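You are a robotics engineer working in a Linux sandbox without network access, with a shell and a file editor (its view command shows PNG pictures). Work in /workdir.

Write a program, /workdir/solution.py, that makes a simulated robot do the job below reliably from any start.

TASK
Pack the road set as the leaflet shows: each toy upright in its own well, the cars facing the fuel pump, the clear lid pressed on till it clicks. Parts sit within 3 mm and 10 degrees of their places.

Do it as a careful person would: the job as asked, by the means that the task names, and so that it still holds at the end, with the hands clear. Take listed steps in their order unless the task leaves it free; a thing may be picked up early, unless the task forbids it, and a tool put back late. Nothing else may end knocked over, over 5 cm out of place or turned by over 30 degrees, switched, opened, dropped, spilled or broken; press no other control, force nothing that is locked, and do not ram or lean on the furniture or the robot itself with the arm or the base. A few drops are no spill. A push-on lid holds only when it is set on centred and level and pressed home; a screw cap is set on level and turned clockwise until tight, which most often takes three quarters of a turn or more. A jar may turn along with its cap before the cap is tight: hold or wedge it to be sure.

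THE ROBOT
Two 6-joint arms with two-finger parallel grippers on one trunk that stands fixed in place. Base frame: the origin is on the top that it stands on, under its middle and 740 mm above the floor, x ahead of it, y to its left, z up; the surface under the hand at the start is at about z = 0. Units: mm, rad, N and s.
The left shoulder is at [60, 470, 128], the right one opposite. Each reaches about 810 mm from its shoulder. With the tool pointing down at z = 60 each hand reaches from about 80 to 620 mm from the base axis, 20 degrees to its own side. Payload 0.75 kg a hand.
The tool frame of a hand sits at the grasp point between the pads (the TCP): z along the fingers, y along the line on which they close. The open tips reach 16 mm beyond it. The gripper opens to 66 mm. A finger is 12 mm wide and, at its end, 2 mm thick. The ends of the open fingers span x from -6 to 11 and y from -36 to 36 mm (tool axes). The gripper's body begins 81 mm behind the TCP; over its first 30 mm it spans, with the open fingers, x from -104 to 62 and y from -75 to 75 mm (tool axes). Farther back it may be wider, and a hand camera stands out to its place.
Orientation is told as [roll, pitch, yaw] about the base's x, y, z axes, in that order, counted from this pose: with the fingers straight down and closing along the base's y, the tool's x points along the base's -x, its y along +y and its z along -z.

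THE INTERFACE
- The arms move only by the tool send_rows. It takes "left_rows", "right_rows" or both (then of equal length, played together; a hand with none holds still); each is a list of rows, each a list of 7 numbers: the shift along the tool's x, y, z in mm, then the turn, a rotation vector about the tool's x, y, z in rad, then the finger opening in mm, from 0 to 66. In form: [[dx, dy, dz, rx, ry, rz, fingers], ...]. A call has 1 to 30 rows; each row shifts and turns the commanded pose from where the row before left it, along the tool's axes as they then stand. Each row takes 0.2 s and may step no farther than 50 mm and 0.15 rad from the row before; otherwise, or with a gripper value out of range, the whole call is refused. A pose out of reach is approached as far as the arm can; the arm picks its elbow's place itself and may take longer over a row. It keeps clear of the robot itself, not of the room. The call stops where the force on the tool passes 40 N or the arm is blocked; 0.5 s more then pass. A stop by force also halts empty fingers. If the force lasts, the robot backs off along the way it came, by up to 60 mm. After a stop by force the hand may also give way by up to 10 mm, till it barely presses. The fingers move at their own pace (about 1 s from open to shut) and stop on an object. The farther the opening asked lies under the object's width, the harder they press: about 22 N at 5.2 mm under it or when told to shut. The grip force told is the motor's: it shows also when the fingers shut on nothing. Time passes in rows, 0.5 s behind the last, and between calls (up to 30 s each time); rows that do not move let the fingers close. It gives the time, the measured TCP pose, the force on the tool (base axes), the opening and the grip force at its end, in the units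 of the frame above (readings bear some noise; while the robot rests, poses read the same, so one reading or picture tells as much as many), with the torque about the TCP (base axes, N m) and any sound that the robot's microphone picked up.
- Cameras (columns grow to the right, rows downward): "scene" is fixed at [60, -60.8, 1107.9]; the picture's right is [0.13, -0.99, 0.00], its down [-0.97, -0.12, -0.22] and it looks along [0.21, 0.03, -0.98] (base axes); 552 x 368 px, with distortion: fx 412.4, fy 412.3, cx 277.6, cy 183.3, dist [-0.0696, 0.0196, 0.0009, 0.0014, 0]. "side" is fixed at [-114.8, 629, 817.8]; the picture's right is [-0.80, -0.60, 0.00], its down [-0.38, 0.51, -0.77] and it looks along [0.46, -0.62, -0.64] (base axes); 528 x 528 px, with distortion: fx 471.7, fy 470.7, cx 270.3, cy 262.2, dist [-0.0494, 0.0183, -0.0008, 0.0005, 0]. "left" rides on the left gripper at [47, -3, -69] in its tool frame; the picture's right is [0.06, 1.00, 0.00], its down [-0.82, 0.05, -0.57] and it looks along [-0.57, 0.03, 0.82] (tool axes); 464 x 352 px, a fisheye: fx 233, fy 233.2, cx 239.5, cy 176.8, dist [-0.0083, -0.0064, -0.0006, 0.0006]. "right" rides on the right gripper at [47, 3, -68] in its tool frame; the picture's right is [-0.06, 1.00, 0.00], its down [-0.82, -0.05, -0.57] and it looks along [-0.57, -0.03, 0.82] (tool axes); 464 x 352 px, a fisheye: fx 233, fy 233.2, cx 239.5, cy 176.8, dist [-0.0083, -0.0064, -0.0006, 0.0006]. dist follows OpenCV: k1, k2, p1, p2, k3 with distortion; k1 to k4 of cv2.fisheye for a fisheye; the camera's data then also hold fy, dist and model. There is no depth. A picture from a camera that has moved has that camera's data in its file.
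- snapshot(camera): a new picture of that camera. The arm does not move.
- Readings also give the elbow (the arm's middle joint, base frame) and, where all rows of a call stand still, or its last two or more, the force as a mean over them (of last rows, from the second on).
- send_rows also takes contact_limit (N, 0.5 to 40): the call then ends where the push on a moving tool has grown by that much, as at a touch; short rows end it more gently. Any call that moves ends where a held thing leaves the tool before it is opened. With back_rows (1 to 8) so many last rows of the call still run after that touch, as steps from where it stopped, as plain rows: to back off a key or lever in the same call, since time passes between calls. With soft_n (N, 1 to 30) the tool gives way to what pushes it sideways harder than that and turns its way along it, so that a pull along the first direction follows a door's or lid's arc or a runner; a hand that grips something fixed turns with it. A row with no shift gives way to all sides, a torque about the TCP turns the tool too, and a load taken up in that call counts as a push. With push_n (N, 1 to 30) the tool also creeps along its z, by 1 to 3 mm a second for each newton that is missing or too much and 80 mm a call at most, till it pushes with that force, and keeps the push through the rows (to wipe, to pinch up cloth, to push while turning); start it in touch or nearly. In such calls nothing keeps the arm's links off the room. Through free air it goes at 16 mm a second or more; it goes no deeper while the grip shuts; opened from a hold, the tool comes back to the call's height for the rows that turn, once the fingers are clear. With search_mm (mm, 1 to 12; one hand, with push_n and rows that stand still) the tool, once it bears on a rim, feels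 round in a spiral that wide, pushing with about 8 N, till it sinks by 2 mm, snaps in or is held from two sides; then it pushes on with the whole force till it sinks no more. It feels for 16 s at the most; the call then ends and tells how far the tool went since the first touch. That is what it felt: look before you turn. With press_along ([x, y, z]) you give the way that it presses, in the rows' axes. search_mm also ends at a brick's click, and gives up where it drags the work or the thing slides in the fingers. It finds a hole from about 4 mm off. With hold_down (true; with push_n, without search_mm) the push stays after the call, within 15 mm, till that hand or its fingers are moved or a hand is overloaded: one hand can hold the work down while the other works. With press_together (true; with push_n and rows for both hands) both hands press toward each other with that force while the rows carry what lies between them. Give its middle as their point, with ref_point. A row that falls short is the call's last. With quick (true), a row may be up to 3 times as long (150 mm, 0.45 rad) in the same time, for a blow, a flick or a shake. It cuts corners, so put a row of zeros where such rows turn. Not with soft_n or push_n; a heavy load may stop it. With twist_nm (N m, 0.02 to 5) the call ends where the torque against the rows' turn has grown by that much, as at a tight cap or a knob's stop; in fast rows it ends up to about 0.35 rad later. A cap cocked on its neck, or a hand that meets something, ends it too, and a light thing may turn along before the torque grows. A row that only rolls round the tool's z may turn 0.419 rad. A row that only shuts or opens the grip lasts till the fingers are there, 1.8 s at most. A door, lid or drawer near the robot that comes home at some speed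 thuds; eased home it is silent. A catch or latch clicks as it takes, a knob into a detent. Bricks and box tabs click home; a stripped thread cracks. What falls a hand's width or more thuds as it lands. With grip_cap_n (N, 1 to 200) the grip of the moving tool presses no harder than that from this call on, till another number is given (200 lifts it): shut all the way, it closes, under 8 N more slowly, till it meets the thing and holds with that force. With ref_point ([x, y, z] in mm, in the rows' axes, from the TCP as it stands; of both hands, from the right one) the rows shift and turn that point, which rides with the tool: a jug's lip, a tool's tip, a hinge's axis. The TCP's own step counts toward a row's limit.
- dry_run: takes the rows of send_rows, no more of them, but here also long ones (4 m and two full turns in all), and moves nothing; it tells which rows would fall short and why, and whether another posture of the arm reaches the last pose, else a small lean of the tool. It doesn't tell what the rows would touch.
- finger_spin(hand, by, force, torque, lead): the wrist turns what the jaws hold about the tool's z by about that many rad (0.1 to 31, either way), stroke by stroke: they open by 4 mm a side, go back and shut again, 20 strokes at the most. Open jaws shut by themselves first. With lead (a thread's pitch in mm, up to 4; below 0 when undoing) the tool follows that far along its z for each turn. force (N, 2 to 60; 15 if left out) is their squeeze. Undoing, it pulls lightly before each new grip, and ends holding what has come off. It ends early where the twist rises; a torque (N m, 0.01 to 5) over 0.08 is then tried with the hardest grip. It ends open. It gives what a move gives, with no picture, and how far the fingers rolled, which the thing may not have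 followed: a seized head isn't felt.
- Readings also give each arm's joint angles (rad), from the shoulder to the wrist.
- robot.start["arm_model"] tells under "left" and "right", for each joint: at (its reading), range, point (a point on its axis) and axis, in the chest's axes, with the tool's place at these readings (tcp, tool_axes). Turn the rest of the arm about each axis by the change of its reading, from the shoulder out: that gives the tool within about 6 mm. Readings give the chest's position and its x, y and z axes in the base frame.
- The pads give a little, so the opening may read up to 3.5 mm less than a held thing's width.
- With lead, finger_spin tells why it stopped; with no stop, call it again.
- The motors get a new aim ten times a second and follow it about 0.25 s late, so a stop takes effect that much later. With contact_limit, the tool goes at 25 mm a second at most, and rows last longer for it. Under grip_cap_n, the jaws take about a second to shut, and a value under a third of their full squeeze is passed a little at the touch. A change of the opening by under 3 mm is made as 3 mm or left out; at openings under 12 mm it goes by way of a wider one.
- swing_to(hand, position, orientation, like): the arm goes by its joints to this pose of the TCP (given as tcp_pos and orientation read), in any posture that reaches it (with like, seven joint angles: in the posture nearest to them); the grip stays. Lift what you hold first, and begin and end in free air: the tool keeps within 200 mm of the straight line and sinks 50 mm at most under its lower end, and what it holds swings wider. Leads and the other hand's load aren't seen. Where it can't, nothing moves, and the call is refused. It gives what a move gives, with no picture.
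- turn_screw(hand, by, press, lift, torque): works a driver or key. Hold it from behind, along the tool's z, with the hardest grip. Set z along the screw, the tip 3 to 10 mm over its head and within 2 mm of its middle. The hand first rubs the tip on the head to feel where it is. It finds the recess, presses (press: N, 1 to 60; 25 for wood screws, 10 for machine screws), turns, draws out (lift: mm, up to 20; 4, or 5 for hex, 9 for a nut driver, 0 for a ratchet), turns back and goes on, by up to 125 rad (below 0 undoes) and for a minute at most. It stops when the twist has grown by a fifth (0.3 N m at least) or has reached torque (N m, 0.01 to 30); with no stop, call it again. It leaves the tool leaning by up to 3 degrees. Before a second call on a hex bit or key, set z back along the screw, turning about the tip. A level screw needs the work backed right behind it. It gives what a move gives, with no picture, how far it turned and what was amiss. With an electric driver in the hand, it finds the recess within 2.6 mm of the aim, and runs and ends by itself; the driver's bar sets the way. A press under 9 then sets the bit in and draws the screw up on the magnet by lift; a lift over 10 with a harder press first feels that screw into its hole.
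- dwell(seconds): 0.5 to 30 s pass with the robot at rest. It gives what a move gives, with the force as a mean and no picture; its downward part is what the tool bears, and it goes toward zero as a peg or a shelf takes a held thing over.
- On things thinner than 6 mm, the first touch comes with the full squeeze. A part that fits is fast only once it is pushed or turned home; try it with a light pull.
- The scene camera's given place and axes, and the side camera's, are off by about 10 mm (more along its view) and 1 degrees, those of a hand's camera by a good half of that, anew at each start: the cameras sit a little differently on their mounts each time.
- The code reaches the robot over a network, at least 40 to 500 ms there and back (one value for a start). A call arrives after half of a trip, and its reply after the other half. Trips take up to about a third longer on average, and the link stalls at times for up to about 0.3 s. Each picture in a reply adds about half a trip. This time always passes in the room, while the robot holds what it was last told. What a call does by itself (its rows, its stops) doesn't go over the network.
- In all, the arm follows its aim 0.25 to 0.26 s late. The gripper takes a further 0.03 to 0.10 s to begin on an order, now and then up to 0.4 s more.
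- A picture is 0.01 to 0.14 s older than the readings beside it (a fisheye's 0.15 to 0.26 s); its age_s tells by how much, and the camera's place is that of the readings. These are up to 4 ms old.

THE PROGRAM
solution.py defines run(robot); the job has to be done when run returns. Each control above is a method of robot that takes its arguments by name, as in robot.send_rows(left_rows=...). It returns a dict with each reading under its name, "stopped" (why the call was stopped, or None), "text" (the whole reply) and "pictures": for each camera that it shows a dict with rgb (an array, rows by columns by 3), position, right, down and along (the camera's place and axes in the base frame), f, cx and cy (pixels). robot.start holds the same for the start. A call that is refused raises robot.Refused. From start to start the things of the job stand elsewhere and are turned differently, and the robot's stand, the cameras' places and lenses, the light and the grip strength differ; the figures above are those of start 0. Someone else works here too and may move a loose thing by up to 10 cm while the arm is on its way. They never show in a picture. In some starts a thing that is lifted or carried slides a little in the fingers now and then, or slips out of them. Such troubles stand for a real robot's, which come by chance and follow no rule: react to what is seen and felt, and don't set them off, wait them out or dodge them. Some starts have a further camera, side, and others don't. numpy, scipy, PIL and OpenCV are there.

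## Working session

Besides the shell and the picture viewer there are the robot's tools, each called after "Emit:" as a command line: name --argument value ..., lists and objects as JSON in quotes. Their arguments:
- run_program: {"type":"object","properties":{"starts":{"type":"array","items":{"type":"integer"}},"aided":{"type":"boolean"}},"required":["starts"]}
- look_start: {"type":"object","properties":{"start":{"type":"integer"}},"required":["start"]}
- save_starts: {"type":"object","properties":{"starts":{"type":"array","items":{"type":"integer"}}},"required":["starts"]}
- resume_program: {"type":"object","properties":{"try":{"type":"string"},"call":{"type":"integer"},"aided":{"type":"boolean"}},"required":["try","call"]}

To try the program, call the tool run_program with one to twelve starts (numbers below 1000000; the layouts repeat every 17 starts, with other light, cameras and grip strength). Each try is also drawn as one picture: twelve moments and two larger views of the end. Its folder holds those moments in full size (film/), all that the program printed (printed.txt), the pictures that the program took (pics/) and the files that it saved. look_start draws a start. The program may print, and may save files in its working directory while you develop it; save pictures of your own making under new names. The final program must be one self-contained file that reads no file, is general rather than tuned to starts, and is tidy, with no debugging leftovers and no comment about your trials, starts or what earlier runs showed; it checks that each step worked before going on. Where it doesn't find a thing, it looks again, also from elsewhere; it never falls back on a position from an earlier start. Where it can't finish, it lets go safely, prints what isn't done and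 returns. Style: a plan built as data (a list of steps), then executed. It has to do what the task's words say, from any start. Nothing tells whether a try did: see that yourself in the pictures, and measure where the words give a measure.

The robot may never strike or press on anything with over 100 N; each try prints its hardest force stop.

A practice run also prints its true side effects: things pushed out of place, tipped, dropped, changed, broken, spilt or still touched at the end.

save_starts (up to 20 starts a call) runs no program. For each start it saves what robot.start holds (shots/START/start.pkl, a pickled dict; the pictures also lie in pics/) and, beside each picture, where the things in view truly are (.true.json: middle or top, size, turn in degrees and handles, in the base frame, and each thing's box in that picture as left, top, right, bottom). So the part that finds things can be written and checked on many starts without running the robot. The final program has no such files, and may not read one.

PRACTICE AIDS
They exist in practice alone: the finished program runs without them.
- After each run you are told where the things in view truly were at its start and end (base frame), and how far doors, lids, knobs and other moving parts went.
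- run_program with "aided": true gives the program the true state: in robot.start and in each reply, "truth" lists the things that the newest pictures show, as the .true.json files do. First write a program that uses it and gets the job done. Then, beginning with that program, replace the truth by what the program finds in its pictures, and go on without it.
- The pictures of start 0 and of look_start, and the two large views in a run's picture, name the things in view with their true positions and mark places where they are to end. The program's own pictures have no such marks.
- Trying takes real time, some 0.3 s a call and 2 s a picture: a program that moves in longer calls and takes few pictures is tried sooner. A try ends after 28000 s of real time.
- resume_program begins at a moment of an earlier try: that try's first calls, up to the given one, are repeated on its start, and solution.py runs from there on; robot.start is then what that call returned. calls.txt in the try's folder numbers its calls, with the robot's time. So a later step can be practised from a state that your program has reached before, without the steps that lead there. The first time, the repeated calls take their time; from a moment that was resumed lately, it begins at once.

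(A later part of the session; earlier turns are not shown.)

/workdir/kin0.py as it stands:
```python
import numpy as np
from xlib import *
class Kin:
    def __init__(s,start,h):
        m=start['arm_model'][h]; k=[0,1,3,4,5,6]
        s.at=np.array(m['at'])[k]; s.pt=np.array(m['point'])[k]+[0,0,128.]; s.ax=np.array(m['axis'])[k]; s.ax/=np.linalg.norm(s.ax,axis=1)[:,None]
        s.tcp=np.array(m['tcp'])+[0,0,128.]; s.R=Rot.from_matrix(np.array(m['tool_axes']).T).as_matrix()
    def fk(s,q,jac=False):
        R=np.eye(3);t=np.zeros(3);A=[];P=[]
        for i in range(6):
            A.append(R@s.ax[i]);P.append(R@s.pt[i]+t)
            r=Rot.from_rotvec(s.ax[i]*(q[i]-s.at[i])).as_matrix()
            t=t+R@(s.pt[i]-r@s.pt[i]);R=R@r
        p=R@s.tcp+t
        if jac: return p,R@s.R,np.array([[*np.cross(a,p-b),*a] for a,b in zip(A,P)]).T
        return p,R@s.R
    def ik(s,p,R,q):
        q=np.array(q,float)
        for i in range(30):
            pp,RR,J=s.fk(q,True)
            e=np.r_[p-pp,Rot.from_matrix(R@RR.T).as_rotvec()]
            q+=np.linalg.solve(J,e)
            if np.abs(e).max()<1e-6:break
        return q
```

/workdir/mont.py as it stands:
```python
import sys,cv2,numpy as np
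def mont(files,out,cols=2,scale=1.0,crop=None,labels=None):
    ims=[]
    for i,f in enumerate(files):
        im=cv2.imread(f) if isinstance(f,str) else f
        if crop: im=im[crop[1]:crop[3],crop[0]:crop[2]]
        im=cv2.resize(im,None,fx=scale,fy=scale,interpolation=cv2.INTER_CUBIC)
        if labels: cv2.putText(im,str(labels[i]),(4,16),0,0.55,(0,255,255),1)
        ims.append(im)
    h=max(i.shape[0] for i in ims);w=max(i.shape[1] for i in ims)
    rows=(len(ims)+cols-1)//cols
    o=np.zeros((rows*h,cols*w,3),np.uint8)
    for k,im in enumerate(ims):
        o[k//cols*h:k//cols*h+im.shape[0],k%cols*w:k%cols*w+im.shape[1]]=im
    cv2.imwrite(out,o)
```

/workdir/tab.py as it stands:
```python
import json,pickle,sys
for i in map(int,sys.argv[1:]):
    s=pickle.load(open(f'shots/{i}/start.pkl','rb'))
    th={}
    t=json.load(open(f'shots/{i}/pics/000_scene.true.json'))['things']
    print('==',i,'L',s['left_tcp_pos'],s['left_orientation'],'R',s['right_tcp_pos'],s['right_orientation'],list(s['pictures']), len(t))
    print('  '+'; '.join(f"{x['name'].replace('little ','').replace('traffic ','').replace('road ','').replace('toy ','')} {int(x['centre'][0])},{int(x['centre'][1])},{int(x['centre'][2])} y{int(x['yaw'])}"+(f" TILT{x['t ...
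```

Emit:
run_program --starts '[1,2,4,7]'

```text
start 1: the program ran to its end; ended at 212 s after 161 calls; force stops 0; side effects: none; picture: runs/004_start1/film.png
truly, at the start (base frame, mm): road set base middle [354.0, 20.0, 20.0], turned -90.0 degrees; traffic cone middle [496.0, -103.0, 31.0], turned -97.0 degrees; traffic cone middle [328.0, -360.0, 31.0], turned 1.0 degrees; traffic cone middle [466.0, -445.0, 27.0], turned -129.0 degrees; traffic cone middle [454.0, -384.0, 31.0], turned -75.0 degrees; stop sign middle [442.0, -164.0, 37.0], turned -63.0 degrees; arrow sign middle [423.0, -316.0, 37.0], turned 153.0 degrees; road barrier middle [339.0, -194.0, 28.0], turned 77.0 degrees; toy drum middle [300.0, -458.0, 13.0], turned -5.0 degrees; road barrier middle [304.0, -295.0, 28.0], turned -84.0 degrees; toy drum middle [395.0, -235.0, 28.0], turned -21.0 degrees; traffic light middle [357.0, -322.0, 39.0], turned 163.0 degrees; little red car middle [169.0, -335.0, 21.0], turned -61.0 degrees; little blue car middle [204.0, -89.0, 24.0], turned -22.0 degrees; little green car middle [186.0, -34.0, 24.0], turned -5.0 degrees; fuel pump middle [253.0, -331.0, 37.0], turned 168.0 degrees
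truly, at the end (base frame, mm): road set base middle [354.0, 20.0, 20.0], turned -90.0 degrees; traffic cone middle [496.0, -103.0, 31.0], turned -97.0 degrees; traffic cone middle [328.0, -360.0, 31.0], turned 1.0 degrees; traffic cone middle [466.0, -445.0, 27.0], turned -129.0 degrees; traffic cone middle [454.0, -384.0, 31.0], turned -75.0 degrees; stop sign middle [442.0, -164.0, 37.0], turned -63.0 degrees; arrow sign middle [423.0, -316.0, 37.0], turned 153.0 degrees; road barrier middle [339.0, -194.0, 28.0], turned 77.0 degrees; toy drum middle [300.0, -458.0, 13.0], turned -5.0 degrees; road barrier middle [304.0, -295.0, 28.0], turned -84.0 degrees; toy drum middle [395.0, -235.0, 28.0], turned -21.0 degrees; traffic light middle [357.0, -322.0, 39.0], turned 163.0 degrees; little red car middle [169.0, -335.0, 21.0], turned -61.0 degrees; little blue car middle [204.0, -89.0, 24.0], turned -22.0 degrees; little green car middle [186.0, -34.0, 24.0], turned -5.0 degrees; fuel pump middle [253.0, -331.0, 37.0], turned 168.0 degrees
   131.3] err [-1.9  2.2 -7. ] rot [-0.68  1.43  0.12] F [1.3, 1.8, 0.0] w 66.1 0.1 None
ramp right t 162.3 cmd [ 336.1 -317.5  131.4] err [-1.9  2.2 -7. ] rot [-0.71  1.22  0.16] F [1.5, 1.1, 0.0] w 66.1 0.0 None
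ramp right t 163.4 cmd [ 335.6 -316.   131.3] err [-1.5  0.3 -6.9] rot [-0.77  1.    0.23] F [1.4, 0.6, -0.7] w 66.1 0.0 None
ramp right t 164.4 cmd [ 335.1 -314.5  131.1] err [-2.4 -1.  -6.5] rot [-0.64  1.14  0.13] F [0.7, 0.8, -0.3] w 66.1 0.0 None
ramp right t 165.4 cmd [ 334.6 -313.1  131. ] err [-2.  -2.4 -6.3] rot [-0.7   0.91  0.13] F [0.2, -0.3, -0.4] w 66.1 0.1 None
ramp right t 166.4 cmd [ 334.2 -311.6  130.9] err [-2.3 -3.5 -6.4] rot [-0.65  0.82 -0.2 ] F [-0.4, -0.2, -1.4] w 66.1 0.0 None
ramp right t 167.4 cmd [ 333.7 -310.2  130.8] err [-2.4 -4.2 -6. ] rot [-0.74  0.76 -0.02] F [-1.3, -0.6, -0.5] w 66.1 0.0 None
ramp right t 168.4 cmd [ 333.2 -308.7  130.7] err [-3.2 -4.7 -6.1] rot [-0.59  0.81 -0.08] F [-1.7, -1.0, -0.8] w 66.1 0.1 None
ramp right t 169.4 cmd [ 332.6 -307.3  130.6] err [-2.8 -4.5 -5.4] rot [-0.48  0.82 -0.07] F [-1.9, -1.3, -0.9] w 66.1 0.1 None
ramp right t 170.4 cmd [ 332.1 -305.8  130.4] err [-2.8 -4.9 -5.6] rot [-0.5   0.63  0.05] F [-1.2, -1.9, -0.3] w 66.1 0.1 None
ramp right t 171.4 cmd [ 331.6 -304.4  130.3] err [-3.2 -4.6 -6. ] rot [-0.81  0.93 -0.01] F [-1.7, -1.1, 0.3] w 66.1 0.0 None
ramp right t 172.4 cmd [ 331.1 -302.9  130.2] err [-3.3 -5.  -5.6] rot [-0.57  0.92 -0.  ] F [-2.1, -2.1, -0.1] w 66.1 0.1 None
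ramp right t 173.5 cmd [ 330.5 -301.5  130.1] err [-3.  -5.3 -6.1] rot [-0.71  0.76 -0.06] F [-0.8, -2.0, -0.4] w 66.1 0.0 None
ramp right t 174.5 cmd [ 330. -300.  130.] err [-2.5 -4.1 -5.8] rot [-0.59  0.76  0.  ] F [-1.6, -1.5, -0.5] w 66.1 0.1 None
away right t 175.5 cmd [ 322.1 -280.7  128.6] err [-3.  -3.8 -5.7] rot [-0.7   0.55  0.19] F [-2.2, -1.6, 0.1] w 66.1 0.1 None
away right t 180.3 cmd [ 336.7 -319.4  131.5] err [-1.5  1.  -6.3] rot [-0.43  1.4  -0.38] F [2.3, 1.5, -0.6] w 66.1 0.2 None
away right t 185.1 cmd [ 322.1 -280.7  128.6] err [-3.3 -4.1 -5.7] rot [-0.88  0.89  0.01] F [-1.6, -0.8, -1.0] w 66.1 0.1 None
away right t 190.0 cmd [ 336.7 -319.4  131.5] err [-2.5  1.  -6.3] rot [-0.6   1.37  0.08] F [1.5, 0.6, 0.4] w 66.1 0.1 None
away right t 197.6 cmd [ 322.1 -280.7  128.6] err [-2.6 -3.7 -5.5] rot [-0.79  0.62  0.13] F [-2.2, -1.0, -1.3] w 66.1 0.1 None
away right t 205.2 cmd [ 336.7 -319.4  131.5] err [-2.2  2.1 -6.8] rot [-0.5   1.3  -0.04] F [2.6, 2.2, 0.4] w 66.1 0.1 None

start 2: the program ran to its end; ended at 184 s after 161 calls; force stops 0; side effects: none; picture: runs/004_start2/film.png
truly, at the start (base frame, mm): road set base middle [354.0, 20.0, 20.0], turned -90.0 degrees; traffic cone middle [485.0, 36.0, 31.0], turned -22.0 degrees; traffic cone middle [481.0, -321.0, 31.0], turned -172.0 degrees; traffic cone middle [377.0, -325.0, 31.0], turned 8.0 degrees; traffic cone middle [348.0, -428.0, 31.0], turned 79.0 degrees; stop sign middle [378.0, -200.0, 37.0], turned -120.0 degrees; arrow sign middle [490.0, -372.0, 37.0], turned -16.0 degrees; road barrier middle [484.0, -102.0, 28.0], turned -120.0 degrees; toy drum middle [493.0, -263.0, 28.0], turned -1.0 degrees; road barrier middle [350.0, -375.0, 28.0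], turned -3.0 degrees; toy drum middle [425.0, -383.0, 28.0], turned 99.0 degrees; traffic light middle [343.0, -281.0, 39.0], turned -180.0 degrees; little red car middle [207.0, -332.0, 24.0], turned 4.0 degrees; little blue car middle [216.0, -96.0, 24.0], turned -170.0 degrees; little green car middle [110.0, 54.0, 15.0], turned 90.0 degrees; fuel pump middle [226.0, -222.0, 37.0], turned 87.0 degrees
truly, at the end (base frame, mm): road set base middle [354.0, 20.0, 20.0], turned -90.0 degrees; traffic cone middle [485.0, 36.0, 31.0], turned -22.0 degrees; traffic cone middle [481.0, -321.0, 31.0], turned -172.0 degrees; traffic cone middle [377.0, -325.0, 31.0], turned 8.0 degrees; traffic cone middle [348.0, -428.0, 31.0], turned 79.0 degrees; stop sign middle [378.0, -200.0, 37.0], turned -120.0 degrees; arrow sign middle [490.0, -372.0, 37.0], turned -16.0 degrees; road barrier middle [484.0, -102.0, 28.0], turned -120.0 degrees; toy drum middle [493.0, -263.0, 28.0], turned -1.0 degrees; road barrier middle [350.0, -375.0, 28.0], turned -3.0 degrees; toy drum middle [425.0, -383.0, 28.0], turned 99.0 degrees; traffic light middle [343.0, -281.0, 39.0], turned -180.0 degrees; little red car middle [207.0, -332.0, 24.0], turned 4.0 degrees; little blue car middle [216.0, -96.0, 24.0], turned -170.0 degrees; little green car middle [110.0, 54.0, 15.0], turned 90.0 degrees; fuel pump middle [226.0, -222.0, 37.0], turned 87.0 degrees
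   131.3] err [-1.7  1.9 -6.6] rot [-0.7   1.09  0.  ] F [1.8, 1.9, 0.7] w 66.1 0.0 None
ramp right t 138.2 cmd [ 336.1 -317.5  131.4] err [-1.8  3.  -6.3] rot [-0.64  1.32 -0.06] F [1.5, 1.9, 0.3] w 66.1 0.2 None
ramp right t 139.0 cmd [ 335.6 -316.   131.3] err [-1.5  0.7 -6.2] rot [-0.7   1.09  0.  ] F [2.4, 2.0, 0.7] w 66.1 0.1 None
ramp right t 139.8 cmd [ 335.1 -314.6  131.1] err [-1.1 -0.8 -6. ] rot [-0.76  0.87  0.07] F [1.6, 0.5, -0.3] w 66.1 0.1 None
ramp right t 140.7 cmd [ 334.6 -313.1  131. ] err [-1.2 -1.3 -5.8] rot [-0.56  0.81  0.08] F [-0.3, 0.4, -0.7] w 66.1 0.1 None
ramp right t 141.6 cmd [ 334.2 -311.6  130.9] err [-0.9 -2.7 -5.7] rot [-0.55  0.68  0.14] F [0.3, -0.2, -0.4] w 66.1 0.2 None
ramp right t 142.4 cmd [ 333.7 -310.2  130.8] err [-2.3 -3.2 -5.7] rot [-0.82  0.74  0.03] F [-0.4, -1.3, -0.6] w 66.1 0.0 None
ramp right t 143.2 cmd [ 333.2 -308.7  130.7] err [-2.6 -3.7 -5.6] rot [-0.6   0.81  0.04] F [-0.8, -1.4, 0.2] w 66.1 0.0 None
ramp right t 144.1 cmd [ 332.6 -307.3  130.6] err [-2.9 -5.3 -5.3] rot [-0.88  0.95  0.1 ] F [-1.5, -0.5, -0.5] w 66.1 0.0 None
ramp right t 144.9 cmd [ 332.1 -305.8  130.4] err [-2.8 -5.2 -6. ] rot [-0.7   1.05  0.05] F [-1.8, -1.7, -0.9] w 66.1 0.0 None
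ramp right t 145.8 cmd [ 331.6 -304.4  130.3] err [-3.  -4.7 -5.5] rot [-0.66  0.76  0.23] F [-1.2, -1.2, -0.7] w 66.1 0.0 None
ramp right t 146.6 cmd [ 331.1 -302.9  130.2] err [-3.1 -5.  -5.8] rot [-0.6   0.67 -0.12] F [-2.6, -1.2, -0.5] w 66.1 0.0 None
ramp right t 147.5 cmd [ 330.5 -301.5  130.1] err [-2.5 -5.7 -5.9] rot [-0.78  0.95 -0.17] F [-1.8, -0.5, -1.5] w 66.1 0.0 None
ramp right t 148.3 cmd [ 330. -300.  130.] err [-2.5 -5.3 -6.2] rot [-0.92  0.78 -0.11] F [-1.6, -2.0, -1.3] w 66.1 0.1 None
away right t 149.2 cmd [ 322.1 -280.7  128.6] err [-2.3 -6.9 -6.4] rot [-0.86  0.81 -0.05] F [-2.3, -1.5, -1.5] w 66.1 0.1 None
away right t 153.7 cmd [ 336.7 -319.4  131.5] err [-1.9  2.  -6.4] rot [-0.56  1.21 -0.27] F [2.2, 1.0, -0.1] w 66.1 0.1 None
away right t 158.1 cmd [ 322.1 -280.7  128.6] err [-3.2 -4.9 -6.7] rot [-0.92  0.64  0.13] F [-2.2, -1.6, -0.5] w 66.1 0.0 None
away right t 162.6 cmd [ 336.7 -319.4  131.5] err [-1.6  2.  -6.1] rot [-0.53  1.26 -0.32] F [1.5, 1.8, 0.3] w 66.1 0.0 None
away right t 169.9 cmd [ 322.1 -280.7  128.6] err [-3.5 -3.3 -6.6] rot [-0.89  0.68  0.3 ] F [-3.4, -1.2, -1.0] w 66.1 0.0 None
away right t 177.3 cmd [ 336.7 -319.4  131.5] err [-0.7  1.3 -5.7] rot [-0.63  1.32  0.08] F [2.9, 1.7, -0.3] w 66.1 0.0 None

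start 4: the program ran to its end; ended at 238 s after 161 calls; force stops 0; side effects: none; picture: runs/004_start4/film.png
truly, at the start (base frame, mm): road set base middle [354.0, 20.0, 20.0], turned -90.0 degrees; traffic cone middle [408.0, -190.0, 31.0], turned -7.0 degrees; traffic cone middle [406.0, -317.0, 31.0], turned -19.0 degrees; traffic cone middle [382.0, -378.0, 31.0], turned -112.0 degrees; traffic cone middle [466.0, -341.0, 31.0], turned 118.0 degrees; stop sign middle [487.0, 80.0, 37.0], turned 63.0 degrees; arrow sign middle [472.0, -265.0, 37.0], turned -178.0 degrees; road barrier middle [343.0, -209.0, 28.0], turned -78.0 degrees; toy drum middle [506.0, -466.0, 13.0], turned 12.0 degrees; road barrier middle [304.0, -295.0, 28.0], turned -84.0 degrees; toy drum middle [382.0, -269.0, 28.0], turned -58.0 degrees; traffic light middle [414.0, -424.0, 39.0], turned -122.0 degrees; little red car middle [97.0, -215.0, 15.0], turned -14.0 degrees; little blue car middle [191.0, -176.0, 24.0], turned 50.0 degrees; little green car middle [122.0, -19.0, 15.0], turned -97.0 degrees; fuel pump middle [217.0, -483.0, 11.0], turned -119.0 degrees
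truly, at the end (base frame, mm): road set base middle [354.0, 20.0, 20.0], turned -90.0 degrees; traffic cone middle [408.0, -190.0, 31.0], turned -7.0 degrees; traffic cone middle [406.0, -317.0, 31.0], turned -19.0 degrees; traffic cone middle [382.0, -378.0, 31.0], turned -112.0 degrees; traffic cone middle [466.0, -341.0, 31.0], turned 118.0 degrees; stop sign middle [487.0, 80.0, 37.0], turned 63.0 degrees; arrow sign middle [472.0, -265.0, 37.0], turned -178.0 degrees; road barrier middle [343.0, -209.0, 28.0], turned -78.0 degrees; toy drum middle [506.0, -466.0, 13.0], turned 12.0 degrees; road barrier middle [304.0, -295.0, 28.0], turned -84.0 degrees; toy drum middle [382.0, -269.0, 28.0], turned -58.0 degrees; traffic light middle [414.0, -424.0, 39.0], turned -122.0 degrees; little red car middle [97.0, -215.0, 15.0], turned -14.0 degrees; little blue car middle [191.0, -176.0, 24.0], turned 50.0 degrees; little green car middle [122.0, -19.0, 15.0], turned -97.0 degrees; fuel pump middle [217.0, -483.0, 11.0], turned -119.0 degrees
  131.3] err [-1.1  0.4 -6.7] rot [-0.51  1.17  0.12] F [1.2, 0.1, 0.5] w 66.0 0.0 None
ramp right t 184.7 cmd [ 336.1 -317.5  131.4] err [-0.7  0.8 -6.2] rot [-0.71  1.02  0.28] F [2.3, 2.4, 0.4] w 66.0 0.0 None
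ramp right t 185.9 cmd [ 335.6 -316.   131.3] err [-0.8 -0.1 -6.3] rot [-0.58  0.87  0.23] F [0.6, 0.5, -0.1] w 66.0 0.1 None
ramp right t 187.1 cmd [ 335.1 -314.6  131.1] err [-0.3 -1.5 -6.1] rot [-0.63  0.64  0.07] F [1.2, -1.0, -0.8] w 66.0 0.1 None
ramp right t 188.2 cmd [ 334.6 -313.1  131. ] err [ 0.1 -2.9 -6. ] rot [-0.69  0.42 -0.04] F [0.7, 0.5, -0.8] w 66.0 0.1 None
ramp right t 189.4 cmd [ 334.2 -311.6  130.9] err [-2.6 -4.8 -5.9] rot [-0.97  0.97 -0.09] F [-1.2, -1.3, -0.5] w 66.0 0.1 None
ramp right t 190.5 cmd [ 333.7 -310.2  130.8] err [-2.4 -4.7 -5.8] rot [-0.67  0.85 -0.14] F [-0.7, -1.4, -0.4] w 66.0 0.0 None
ramp right t 191.7 cmd [ 333.2 -308.7  130.7] err [-2.6 -5.  -6.1] rot [-0.82  0.69  0.04] F [-2.0, -1.2, -0.3] w 66.0 0.0 None
ramp right t 192.9 cmd [ 332.6 -307.3  130.6] err [-2.1 -5.3 -6.2] rot [-0.55  0.72 -0.01] F [-2.0, -1.8, -0.3] w 66.0 0.0 None
ramp right t 194.1 cmd [ 332.1 -305.8  130.4] err [-3.1 -4.9 -6.5] rot [-0.86  0.82 -0.01] F [-1.9, -1.1, -0.8] w 66.0 0.0 None
ramp right t 195.3 cmd [ 331.6 -304.4  130.3] err [-3.3 -5.  -6.4] rot [-0.68  0.92 -0.06] F [-2.0, -0.5, -0.8] w 66.0 0.0 None
ramp right t 196.4 cmd [ 331.1 -302.9  130.2] err [-3.5 -5.  -6.7] rot [-0.73  0.69  0.06] F [-2.0, -1.7, -1.1] w 66.0 0.1 None
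ramp right t 197.6 cmd [ 330.5 -301.5  130.1] err [-3.2 -4.7 -6.6] rot [-0.64  0.85  0.06] F [-2.4, -1.9, -1.6] w 66.0 0.0 None
ramp right t 198.7 cmd [ 330. -300.  130.] err [-3.5 -5.3 -5.7] rot [-0.59  0.76  0.12] F [-1.8, -0.4, -1.0] w 66.0 0.0 None
away right t 199.9 cmd [ 322.1 -280.7  128.6] err [-3.1 -5.9 -6.5] rot [-0.73  0.71  0.3 ] F [-1.0, -1.5, -1.1] w 66.0 0.0 None
away right t 205.0 cmd [ 336.7 -319.4  131.5] err [-1.3  1.2 -6.9] rot [-0.6   1.16  0.08] F [2.5, 1.6, 0.6] w 66.0 0.1 None
away right t 210.1 cmd [ 322.1 -280.7  128.6] err [-3.8 -5.  -6.5] rot [-0.89  0.68  0.19] F [-2.4, -1.3, -1.0] w 66.0 0.0 None
away right t 215.3 cmd [ 336.7 -319.4  131.5] err [-2.3  1.9 -7. ] rot [-0.79  1.29 -0.16] F [2.5, 1.9, 0.3] w 66.0 0.1 None
away right t 223.2 cmd [ 322.1 -280.7  128.6] err [-4.7 -3.1 -6.2] rot [-0.82  0.57  0.02] F [-1.9, -1.3, -0.3] w 66.0 0.0 None
away right t 231.1 cmd [ 336.7 -319.4  131.5] err [-1.2  1.3 -7.3] rot [-0.69  1.22 -0.04] F [2.2, 1.9, 0.6] w 66.0 0.0 None

start 7: the program ran to its end; ended at 193 s after 161 calls; force stops 0; side effects: none; picture: runs/004_start7/film.png
truly, at the start (base frame, mm): road set base middle [354.0, 20.0, 20.0], turned -90.0 degrees; traffic cone middle [478.0, -119.0, 31.0], turned -157.0 degrees; traffic cone middle [430.0, -273.0, 31.0], turned 107.0 degrees; traffic cone middle [366.0, -418.0, 31.0], turned -126.0 degrees; traffic cone middle [465.0, -474.0, 9.0], turned 14.0 degrees; stop sign middle [429.0, -182.0, 37.0], turned -131.0 degrees; arrow sign middle [497.0, -299.0, 37.0], turned 80.0 degrees; road barrier middle [318.0, -160.0, 28.0], turned -147.0 degrees; toy drum middle [328.0, -247.0, 28.0], turned 16.0 degrees; road barrier middle [318.0, -340.0, 28.0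], turned -73.0 degrees; toy drum middle [421.0, -367.0, 28.0], turned 7.0 degrees; traffic light middle [497.0, -395.0, 39.0], turned -79.0 degrees; little red car middle [223.0, -356.0, 24.0], turned -3.0 degrees; little blue car middle [246.0, -229.0, 24.0], turned -141.0 degrees; little green car middle [219.0, 161.0, 24.0], turned 128.0 degrees; fuel pump middle [88.0, -212.0, 28.0], turned -136.0 degrees
truly, at the end (base frame, mm): road set base middle [350.0, 50.0, 20.0], turned -90.0 degrees; traffic cone middle [478.0, -119.0, 31.0], turned -157.0 degrees; traffic cone middle [430.0, -273.0, 31.0], turned 107.0 degrees; traffic cone middle [366.0, -418.0, 31.0], turned -126.0 degrees; traffic cone middle [465.0, -474.0, 9.0], turned 14.0 degrees; stop sign middle [429.0, -182.0, 37.0], turned -131.0 degrees; arrow sign middle [497.0, -299.0, 37.0], turned 80.0 degrees; road barrier middle [318.0, -160.0, 28.0], turned -147.0 degrees; toy drum middle [328.0, -247.0, 28.0], turned 16.0 degrees; road barrier middle [318.0, -340.0, 28.0], turned -73.0 degrees; toy drum middle [421.0, -367.0, 28.0], turned 7.0 degrees; traffic light middle [497.0, -395.0, 39.0], turned -79.0 degrees; little red car middle [223.0, -356.0, 24.0], turned -3.0 degrees; little blue car middle [246.0, -229.0, 24.0], turned -141.0 degrees; little green car middle [219.0, 161.0, 24.0], turned 128.0 degrees; fuel pump middle [88.0, -212.0, 28.0], turned -136.0 degrees
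   131.3] err [-2.8  0.5 -6.9] rot [-0.62  1.11  0.12] F [3.0, 1.1, 0.1] w 65.9 0.0 None
ramp right t 146.4 cmd [ 336.1 -317.5  131.4] err [-2.9  1.  -6.9] rot [-0.66  1.4   0.05] F [0.7, 0.9, -0.8] w 65.9 0.1 None
ramp right t 147.3 cmd [ 335.6 -316.   131.3] err [-2.5 -0.6 -6.7] rot [-0.72  1.17  0.12] F [1.0, 0.2, -1.2] w 65.9 0.1 None
ramp right t 148.2 cmd [ 335.1 -314.5  131.1] err [-1.9 -2.  -6.4] rot [-0.77  0.95  0.07] F [0.8, 0.0, -0.1] w 65.9 0.1 None
ramp right t 149.2 cmd [ 334.6 -313.1  131. ] err [-3.3 -2.5 -6.4] rot [-0.63  1.21  0.02] F [-1.1, -0.5, 0.1] w 65.9 0.0 None
ramp right t 150.1 cmd [ 334.2 -311.6  130.9] err [-2.9 -3.8 -6.2] rot [-0.59  0.92  0.08] F [-1.5, -0.8, -1.0] w 65.9 0.0 None
ramp right t 151.0 cmd [ 333.7 -310.2  130.8] err [-3.1 -3.9 -5.8] rot [-0.77  0.91  0.09] F [-2.0, -1.5, -0.8] w 65.9 0.1 None
ramp right t 151.9 cmd [ 333.2 -308.7  130.7] err [-2.5 -3.8 -5.6] rot [-0.66  0.71  0.15] F [-1.2, 0.1, 0.1] w 65.9 0.1 None
ramp right t 152.8 cmd [ 332.6 -307.3  130.6] err [-2.8 -4.3 -5.5] rot [-0.8   0.76  0.04] F [-0.7, -0.7, 0.3] w 65.9 0.0 None
ramp right t 153.7 cmd [ 332.1 -305.8  130.4] err [-3.1 -4.4 -5.3] rot [-0.5   0.63 -0.06] F [-1.5, -1.2, -0.1] w 65.9 0.2 None
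ramp right t 154.6 cmd [ 331.6 -304.4  130.3] err [-2.9 -4.6 -6.1] rot [-0.65  0.76 -0.  ] F [-1.4, -1.7, -0.2] w 65.9 0.1 None
ramp right t 155.5 cmd [ 331.1 -302.9  130.2] err [-2.7 -4.5 -5.4] rot [-0.7   0.53 -0.  ] F [-1.7, -1.5, -0.6] w 65.9 0.0 None
ramp right t 156.4 cmd [ 330.5 -301.5  130.1] err [-2.9 -4.9 -5.1] rot [-0.61  0.69 -0.17] F [-1.3, -1.5, -0.9] w 65.9 0.1 None
ramp right t 157.4 cmd [ 330. -300.  130.] err [-3.5 -4.6 -4.9] rot [-0.68  0.62 -0.11] F [-1.8, -1.7, -0.5] w 65.9 0.1 None
away right t 158.3 cmd [ 322.1 -280.7  128.6] err [-4.2 -4.9 -4.9] rot [-0.97  0.67  0.08] F [-1.2, -0.6, -0.4] w 65.9 0.0 None
away right t 162.9 cmd [ 336.7 -319.4  131.5] err [-2.1  1.3 -7.1] rot [-0.7   1.31 -0.27] F [1.8, 1.4, -0.3] w 65.9 0.0 None
away right t 167.5 cmd [ 322.1 -280.7  128.6] err [-3.1 -3.1 -5.8] rot [-0.7   0.55 -0.1 ] F [-1.0, -1.7, 0.0] w 65.9 0.1 None
away right t 172.1 cmd [ 336.7 -319.4  131.5] err [-1.8  1.1 -8. ] rot [-0.59  1.37 -0.27] F [1.9, 0.5, -0.5] w 65.9 0.0 None
away right t 179.5 cmd [ 322.1 -280.7  128.6] err [-2.4 -4.7 -5.6] rot [-0.69  0.76  0.01] F [-1.9, -0.6, -1.1] w 65.9 0.1 None
away right t 186.9 cmd [ 336.7 -319.4  131.5] err [-4.2  4.1 -6.3] rot [-0.72  1.38 -0.15] F [2.5, 1.9, 0.5] w 65.9 0.1 None
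```

```bash
cd /workdir; ls runs; grep swing runs/004*/printed.txt
```

```text
002_start8
003_start0
004_start1
004_start2
004_start4
004_start7
runs/004_start1/printed.txt:swing 1.9 [-1.9 -3.6 -9.3] [-1.5   0.85 -0.57]
runs/004_start1/printed.txt:swing 1.3000000000000003 [-0.7 -0.4 -4.9] [-0.68  0.62 -0.17]
runs/004_start1/printed.txt:swing 2.299999999999997 [-0.4  2.  -6.8] [-0.69  1.11  0.17]
runs/004_start1/printed.txt:swing 1.1000000000000085 [-1.7  1.3 -1.1] [-0.26  0.32  0.18]
runs/004_start2/printed.txt:swing 2.0 [-1.9 -3.4 -9.8] [-1.48  0.69 -0.51]
runs/004_start2/printed.txt:swing 1.0 [-0.2 -1.  -4.3] [-0.76  0.32 -0.17]
runs/004_start2/printed.txt:swing 1.9000000000000057 [-0.1  1.6 -6.8] [-0.76  0.81  0.  ]
runs/004_start2/printed.txt:swing 1.0 [-1.3  0.6 -0.7] [-0.35  0.1   0.  ]
runs/004_start4/printed.txt:swing 2.0 [-1.4 -3.3 -9.9] [-1.47  0.9  -0.4 ]
runs/004_start4/printed.txt:swing 1.5 [-0.3 -0.9 -4.3] [-0.66  0.46 -0.28]
runs/004_start4/printed.txt:swing 2.5999999999999943 [ 0.3  1.  -6.2] [-0.92  0.99  0.12]
runs/004_start4/printed.txt:swing 1.4000000000000057 [-1.   0.3 -0.5] [-0.42  0.3   0.18]
runs/004_start7/printed.txt:swing 1.6 [-3.1 -2.6 -9. ] [-1.22  0.85  0.  ]
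runs/004_start7/printed.txt:swing 1.1999999999999997 [-2.1  0.1 -4.2] [-0.56  0.39  0.12]
runs/004_start7/printed.txt:swing 2.0 [-0.2  1.  -7.1] [-0.69  1.11 -0.  ]
runs/004_start7/printed.txt:swing 1.0 [-1.7  0.6 -1.3] [-0.1   0.35  0.12]
```

```bash
cd /workdir; cat > plot.py <<'E'
import cv2,numpy as np
COL=[(0,0,220),(0,150,0),(220,0,0),(0,150,200),(180,0,180),(120,120,0),(0,0,0)]
def plot(series,title='',w=400,h=260,xl=None,yl=None,line=True):
    im=np.full((h,w,3),255,np.uint8)
    X=np.concatenate([s[0] for s in series]);Y=np.concatenate([s[1] for s in series])
    x0,x1=xl or (X.min(),X.max()+1e-9);y0,y1=yl or (Y.min(),Y.max()+1e-9)
    f=lambda x,y:(int(35+(x-x0)/(x1-x0)*(w-45)),int(h-20-(y-y0)/(y1-y0)*(h-40)))
    def ticks(a,b):
        st=10**np.floor(np.log10((b-a)/3));st*=next(k for k in(1,2,5,10) if (b-a)/(st*k)<8)
        return np.arange(np.ceil(a/st),np.floor(b/st)+1)*st
    for t in ticks(x0,x1): cv2.line(im,f(t,y0),f(t,y1),(215,)*3);cv2.putText(im,'%g'%t,(f(t,y0)[0]-8,h-5),0,.35,0)
    for t in ticks(y0,y1): cv2.line(im,f(x0,t),f(x1,t),(215,)*3);cv2.putText(im,'%g'%t,(2,f(x0,t)[1]+3),0,.35,0)
    for k,(x,y) in enumerate(series):
        P=[f(a,b) for a,b in zip(x,y)]
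        if line: cv2.polylines(im,[np.array(P)],False,COL[k%7],1,cv2.LINE_AA)
        for p in P: cv2.circle(im,p,2,COL[k%7],-1)
    cv2.putText(im,title,(40,13),0,.45,0); return im
def grid(ims,cols,out):
    while len(ims)%cols: ims.append(ims[0]*0+255)
    cv2.imwrite(out,np.vstack([np.hstack(ims[i:i+cols]) for i in range(0,len(ims),cols)]))
E
cat > an2.py <<'E'
from kin0 import *
from plot import *
np.set_printoptions(suppress=True,linewidth=160,precision=1)
S=[[[] for j in range(6)] for k in range(2)]
for s in(1,2,4,7):
    st,log=pickle.load(open(f'runs/004_start{s}/log.pkl','rb'))
    h='right';K=Kin(st,h);Q=[];C=[]
    for d in log:
        if 'time' not in d: continue
        q=np.array(d[h+'_joint angles'])[[0,1,3,4,5,6]]
        qc=K.ik(*d['cmd'][h],q)
        if d['tag']=='ramp': Q.append(q);C.append(qc)
        elif d['tag']!='away' and s in(1,4): print(s,f"{d['tag']:9s}",'qm-qc',(q-qc)*1000)
    Q=np.array(Q).reshape(2,-1,6)*1e3;C=np.array(C).reshape(2,-1,6)*1e3
    for k in range(2):
        for j in range(6): S[k][j].append((C[k,:,j]-C[k,0,j],Q[k,:,j]-C[k,:,j]))
grid([plot(S[k][j],f'pose{k} joint{j} err vs cmd') for k in range(2) for j in range(6)],3,'v/a.png')
E
python3 an2.py
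```

```text
1 swing     qm-qc [ 0.9  5.6 20.6 -2.1  3.2  9.5]
1 swing     qm-qc [ 0.9 11.9 -3.8  1.9  7.4  2.5]
1 dwell     qm-qc [ 0.9 11.9  3.2  1.9  2.4  2.5]
1 dwell     qm-qc [ 0.9 13.9  5.2  1.9  2.4  1.5]
1 dither1   qm-qc [-1.1 27.9 10.2  1.9 -6.6 -2.5]
1 dither1   qm-qc [ 0.9 15.9  9.2 -3.1 -2.6  1.5]
1 dither1   qm-qc [-1.1 25.9 10.2  1.9 -2.6  1.5]
1 dither2   qm-qc [-1.1 22.9 10.2 -2.1 -4.6 -4.5]
1 dither2   qm-qc [-1.1 22.9  9.2 -2.1 -2.6  1.5]
1 dither2   qm-qc [-1.1 22.9  7.2 -2.1 -4.6  1.5]
1 swing     qm-qc [ 6.9 22.4 -0.3  0.3  1.4  4.5]
1 swing     qm-qc [6.9 2.8 0.5 0.3 4.2 2.5]
1 dwell     qm-qc [4.9 2.8 2.5 0.3 2.2 2.5]
1 dwell     qm-qc [ 4.9  2.8  4.5 -1.7  0.2  2.5]
1 dither1   qm-qc [ 1.9 13.8  7.5  0.3  0.2  0.5]
1 dither1   qm-qc [ 1.9  9.8  7.5 -1.7  0.2  4.5]
1 dither1   qm-qc [-0.1 13.8  7.5 -1.7  2.2  4.5]
1 dither2   qm-qc [-0.1 11.8  9.5  0.3 -2.8  0.5]
1 dither2   qm-qc [ 2.9 13.8  7.5  0.3  0.2  2.5]
1 dither2   qm-qc [ 1.9  9.8  7.5 -1.7  2.2  2.5]
4 swing     qm-qc [-1.   8.7 17.6 -0.1  3.3  4.7]
4 swing     qm-qc [-1.   9.9 -3.7 -0.1  6.4  4.7]
4 dwell     qm-qc [-1.   9.9  0.3 -0.1  4.4  4.7]
4 dwell     qm-qc [-1.  11.9  2.3 -0.1  4.4  4.7]
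4 dither1   qm-qc [-1.  23.9 14.3 -2.1 -2.6 -0.3]
4 dither1   qm-qc [ 1.  13.9 12.3 -3.1 -2.6 -0.3]
4 dither1   qm-qc [-1.  25.9 12.3 -2.1  0.4  1.7]
4 dither2   qm-qc [ 1.  22.9  9.3 -2.1  2.4 -0.3]
4 dither2   qm-qc [-1.  20.9  7.3 -2.1 -7.6  2.7]
4 dither2   qm-qc [ 2.  22.9  3.3 -2.1  6.4  1.7]
4 swing     qm-qc [ 5.  22.2 -3.9 -2.7  5.3  4.7]
4 swing     qm-qc [ 5.   2.6 -2.1 -2.7  7.2  2.6]
4 dwell     qm-qc [ 3.   4.6 -1.1 -2.7  4.2  0.6]
4 dwell     qm-qc [ 3.   6.6  2.9 -2.7  2.2  0.6]
4 dither1   qm-qc [-2.  11.6  9.9 -1.7 -1.8 -1.4]
4 dither1   qm-qc [ 0.  13.6 11.9 -1.7 -4.8 -1.4]
4 dither1   qm-qc [ 3.  11.6  9.9 -4.7 -1.8  2.6]
4 dither2   qm-qc [ 0.  13.6  9.9 -2.7  0.2 -2.4]
4 dither2   qm-qc [ 0.  11.6 12.9 -2.7 -2.8  0.6]
4 dither2   qm-qc [ 3.  11.6  9.9 -4.7 -1.8  4.6]
```

View /workdir/v/a.png

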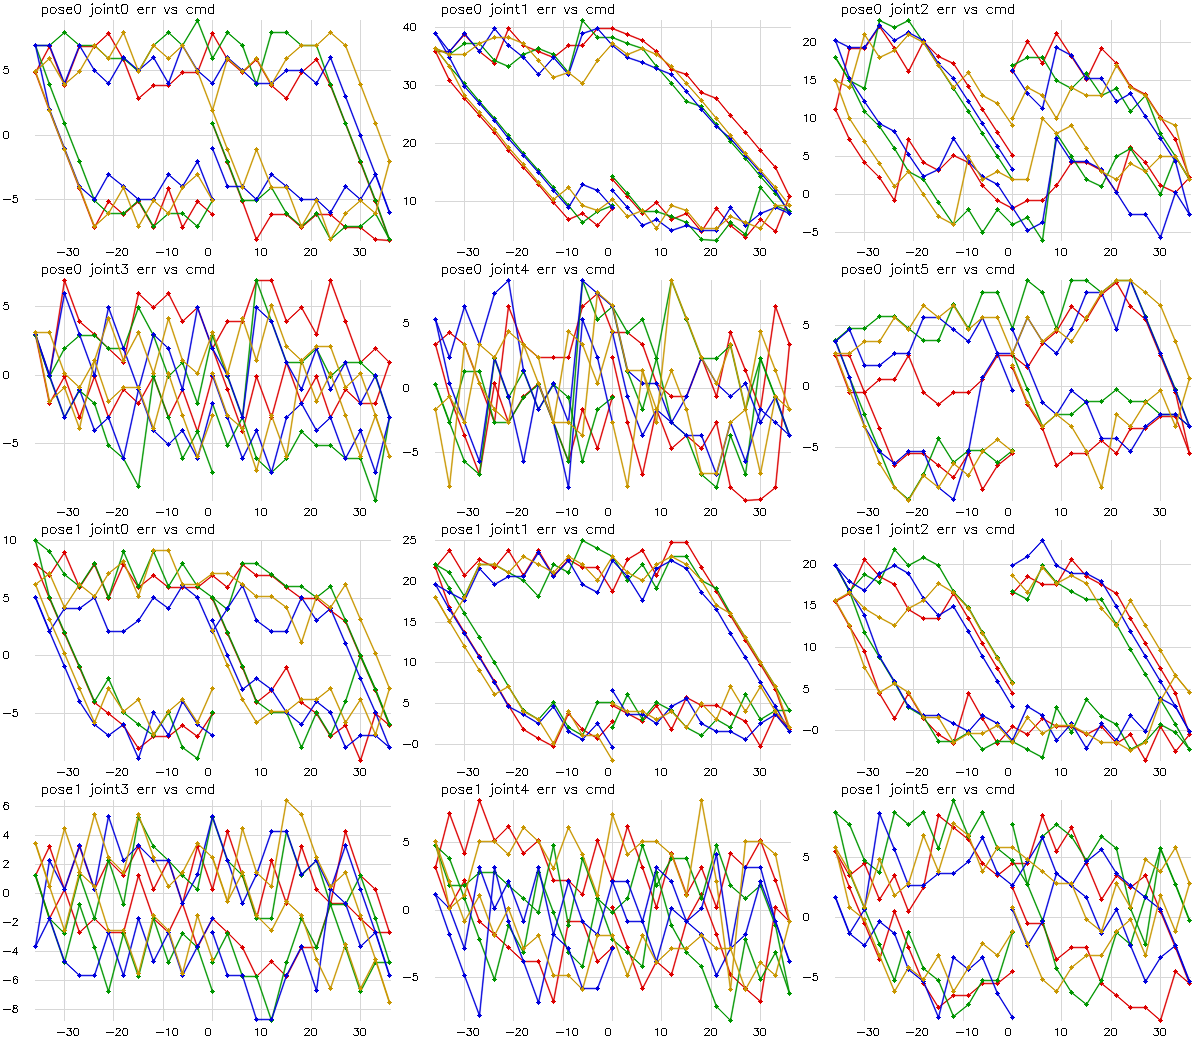

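```bash
cd /workdir
cat > cam0.py <<'E'
import numpy as np,cv2,pickle,json
from scipy.spatial.transform import Rotation as Rot
def rodr(v): return cv2.Rodrigues(np.asarray(v,float))[0]
def T(R=np.eye(3),p=(0,0,0)):
    M=np.eye(4);M[:3,:3]=R;M[:3,3]=p;return M
def inv(M): return T(M[:3,:3].T,-M[:3,:3].T@M[:3,3])
def app(M,P): return P@M[:3,:3].T+M[:3,3]
def tw(v): return T(rodr(v[3:6]),v[:3])
class Cam:
    def __init__(s,pic):
        s.pic=pic; s.rgb=pic['rgb']
        R=np.array([pic['right'],pic['down'],pic['along']]).T;u,_,v=np.linalg.svd(R)
        s.T=T(u@v,pic['position']); s.f=np.array([pic['f'],pic['fy']]); s.c=np.array([pic['cx'],pic['cy']]); s.d=np.array(pic['dist']); s.fish=pic['model']=='fisheye'
    def proj(s,P):
        d=s.d
        if s.fish:
            r=np.hypot(P[...,0],P[...,1])+1e-9;t=np.arctan2(r,P[...,2]);t2=t*t
            k=t*(1+t2*(d[0]+t2*(d[1]+t2*(d[2]+t2*d[3]))))/r
            return P[...,:2]*k[...,None]*s.f+s.c
        x=P[...,0]/P[...,2];y=P[...,1]/P[...,2];r2=x*x+y*y;k=1+r2*(d[0]+r2*(d[1]+r2*d[4]))
        return np.stack([x*k+2*d[2]*x*y+d[3]*(r2+2*x*x),y*k+d[2]*(r2+2*y*y)+2*d[3]*x*y],-1)*s.f+s.c
def samp(im,uv):
    sh=uv.shape[:-1];uv=uv.reshape(-1,2).astype(np.float32);n=len(uv);m=-n%512
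    uv=np.vstack([uv,np.zeros((m,2),np.float32)]).reshape(-1,512,2)
    o=cv2.remap(im,uv,None,cv2.INTER_LINEAR,borderMode=cv2.BORDER_REPLICATE)
    return o.reshape(-1,*im.shape[2:])[:n].reshape(*sh,*im.shape[2:])
def rectify(cam,Tcw,xr,yr,z,s):
    X,Y=np.meshgrid(np.arange(xr[0],xr[1],1/s),np.arange(yr[1],yr[0],-1/s))
    uv=cam.proj(app(Tcw,np.stack([X,Y,X*0+z],-1))).astype(np.float32)
    return cv2.remap(cam.rgb,uv,None,cv2.INTER_CUBIC)
E
python3 - <<'E'
from cam0 import *
st,log=pickle.load(open('runs/003_start0/log.pkl','rb'))
pics=[d for d in log if d.get('pictures')]
Tt=T(rodr([0,0,np.radians(-91)]),[355,66,31])
out=[]
for k in(2,3,11,15):
    c=Cam(list(pics[k]['pictures'].values())[0]); o=rectify(c,inv(c.T)@Tt,(-170,170),(-115,115),0,2.2); out.append(o[...,::-1])
cv2.imwrite('v/a.png',np.vstack([np.hstack(out[:2]),np.hstack(out[2:])]))
c=Cam(st['pictures']['scene']); o=rectify(c,inv(c.T)@Tt,(-170,170),(-115,115),0,2)
g=o.min(2); n,l,s,ce=cv2.connectedComponentsWithStats((g<100).astype(np.uint8))
for i in range(1,n):
    if 400<s[i,4]<10000: print(np.round([ce[i,0]/2-170,115-ce[i,1]/2],1),s[i,2:4]/2)
E
```

```text
[75.8 45.6] [28. 28.]
[119.9  45.7] [28.5 28. ]
[-100.   45.] [28.5 28.5]
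[-56.2  44.9] [28.  28.5]
[-12.   44.8] [23.5 23.5]
[32.1 45.2] [23.5 23.5]
[54.  -8.8] [26.5 27. ]
[-34.1  -9. ] [26.  26.5]
[ 9.8 -9. ] [22. 23.]
[-88.2  -9.4] [54. 20.]
[108.2  -8.6] [54.5 20. ]
[-88.  -63.5] [60.5 28. ]
[-16.3 -63.1] [60.5 28. ]
[ 55.9 -63. ] [60.5 27.5]
[120.  -62.5] [25.5 19.5]
```

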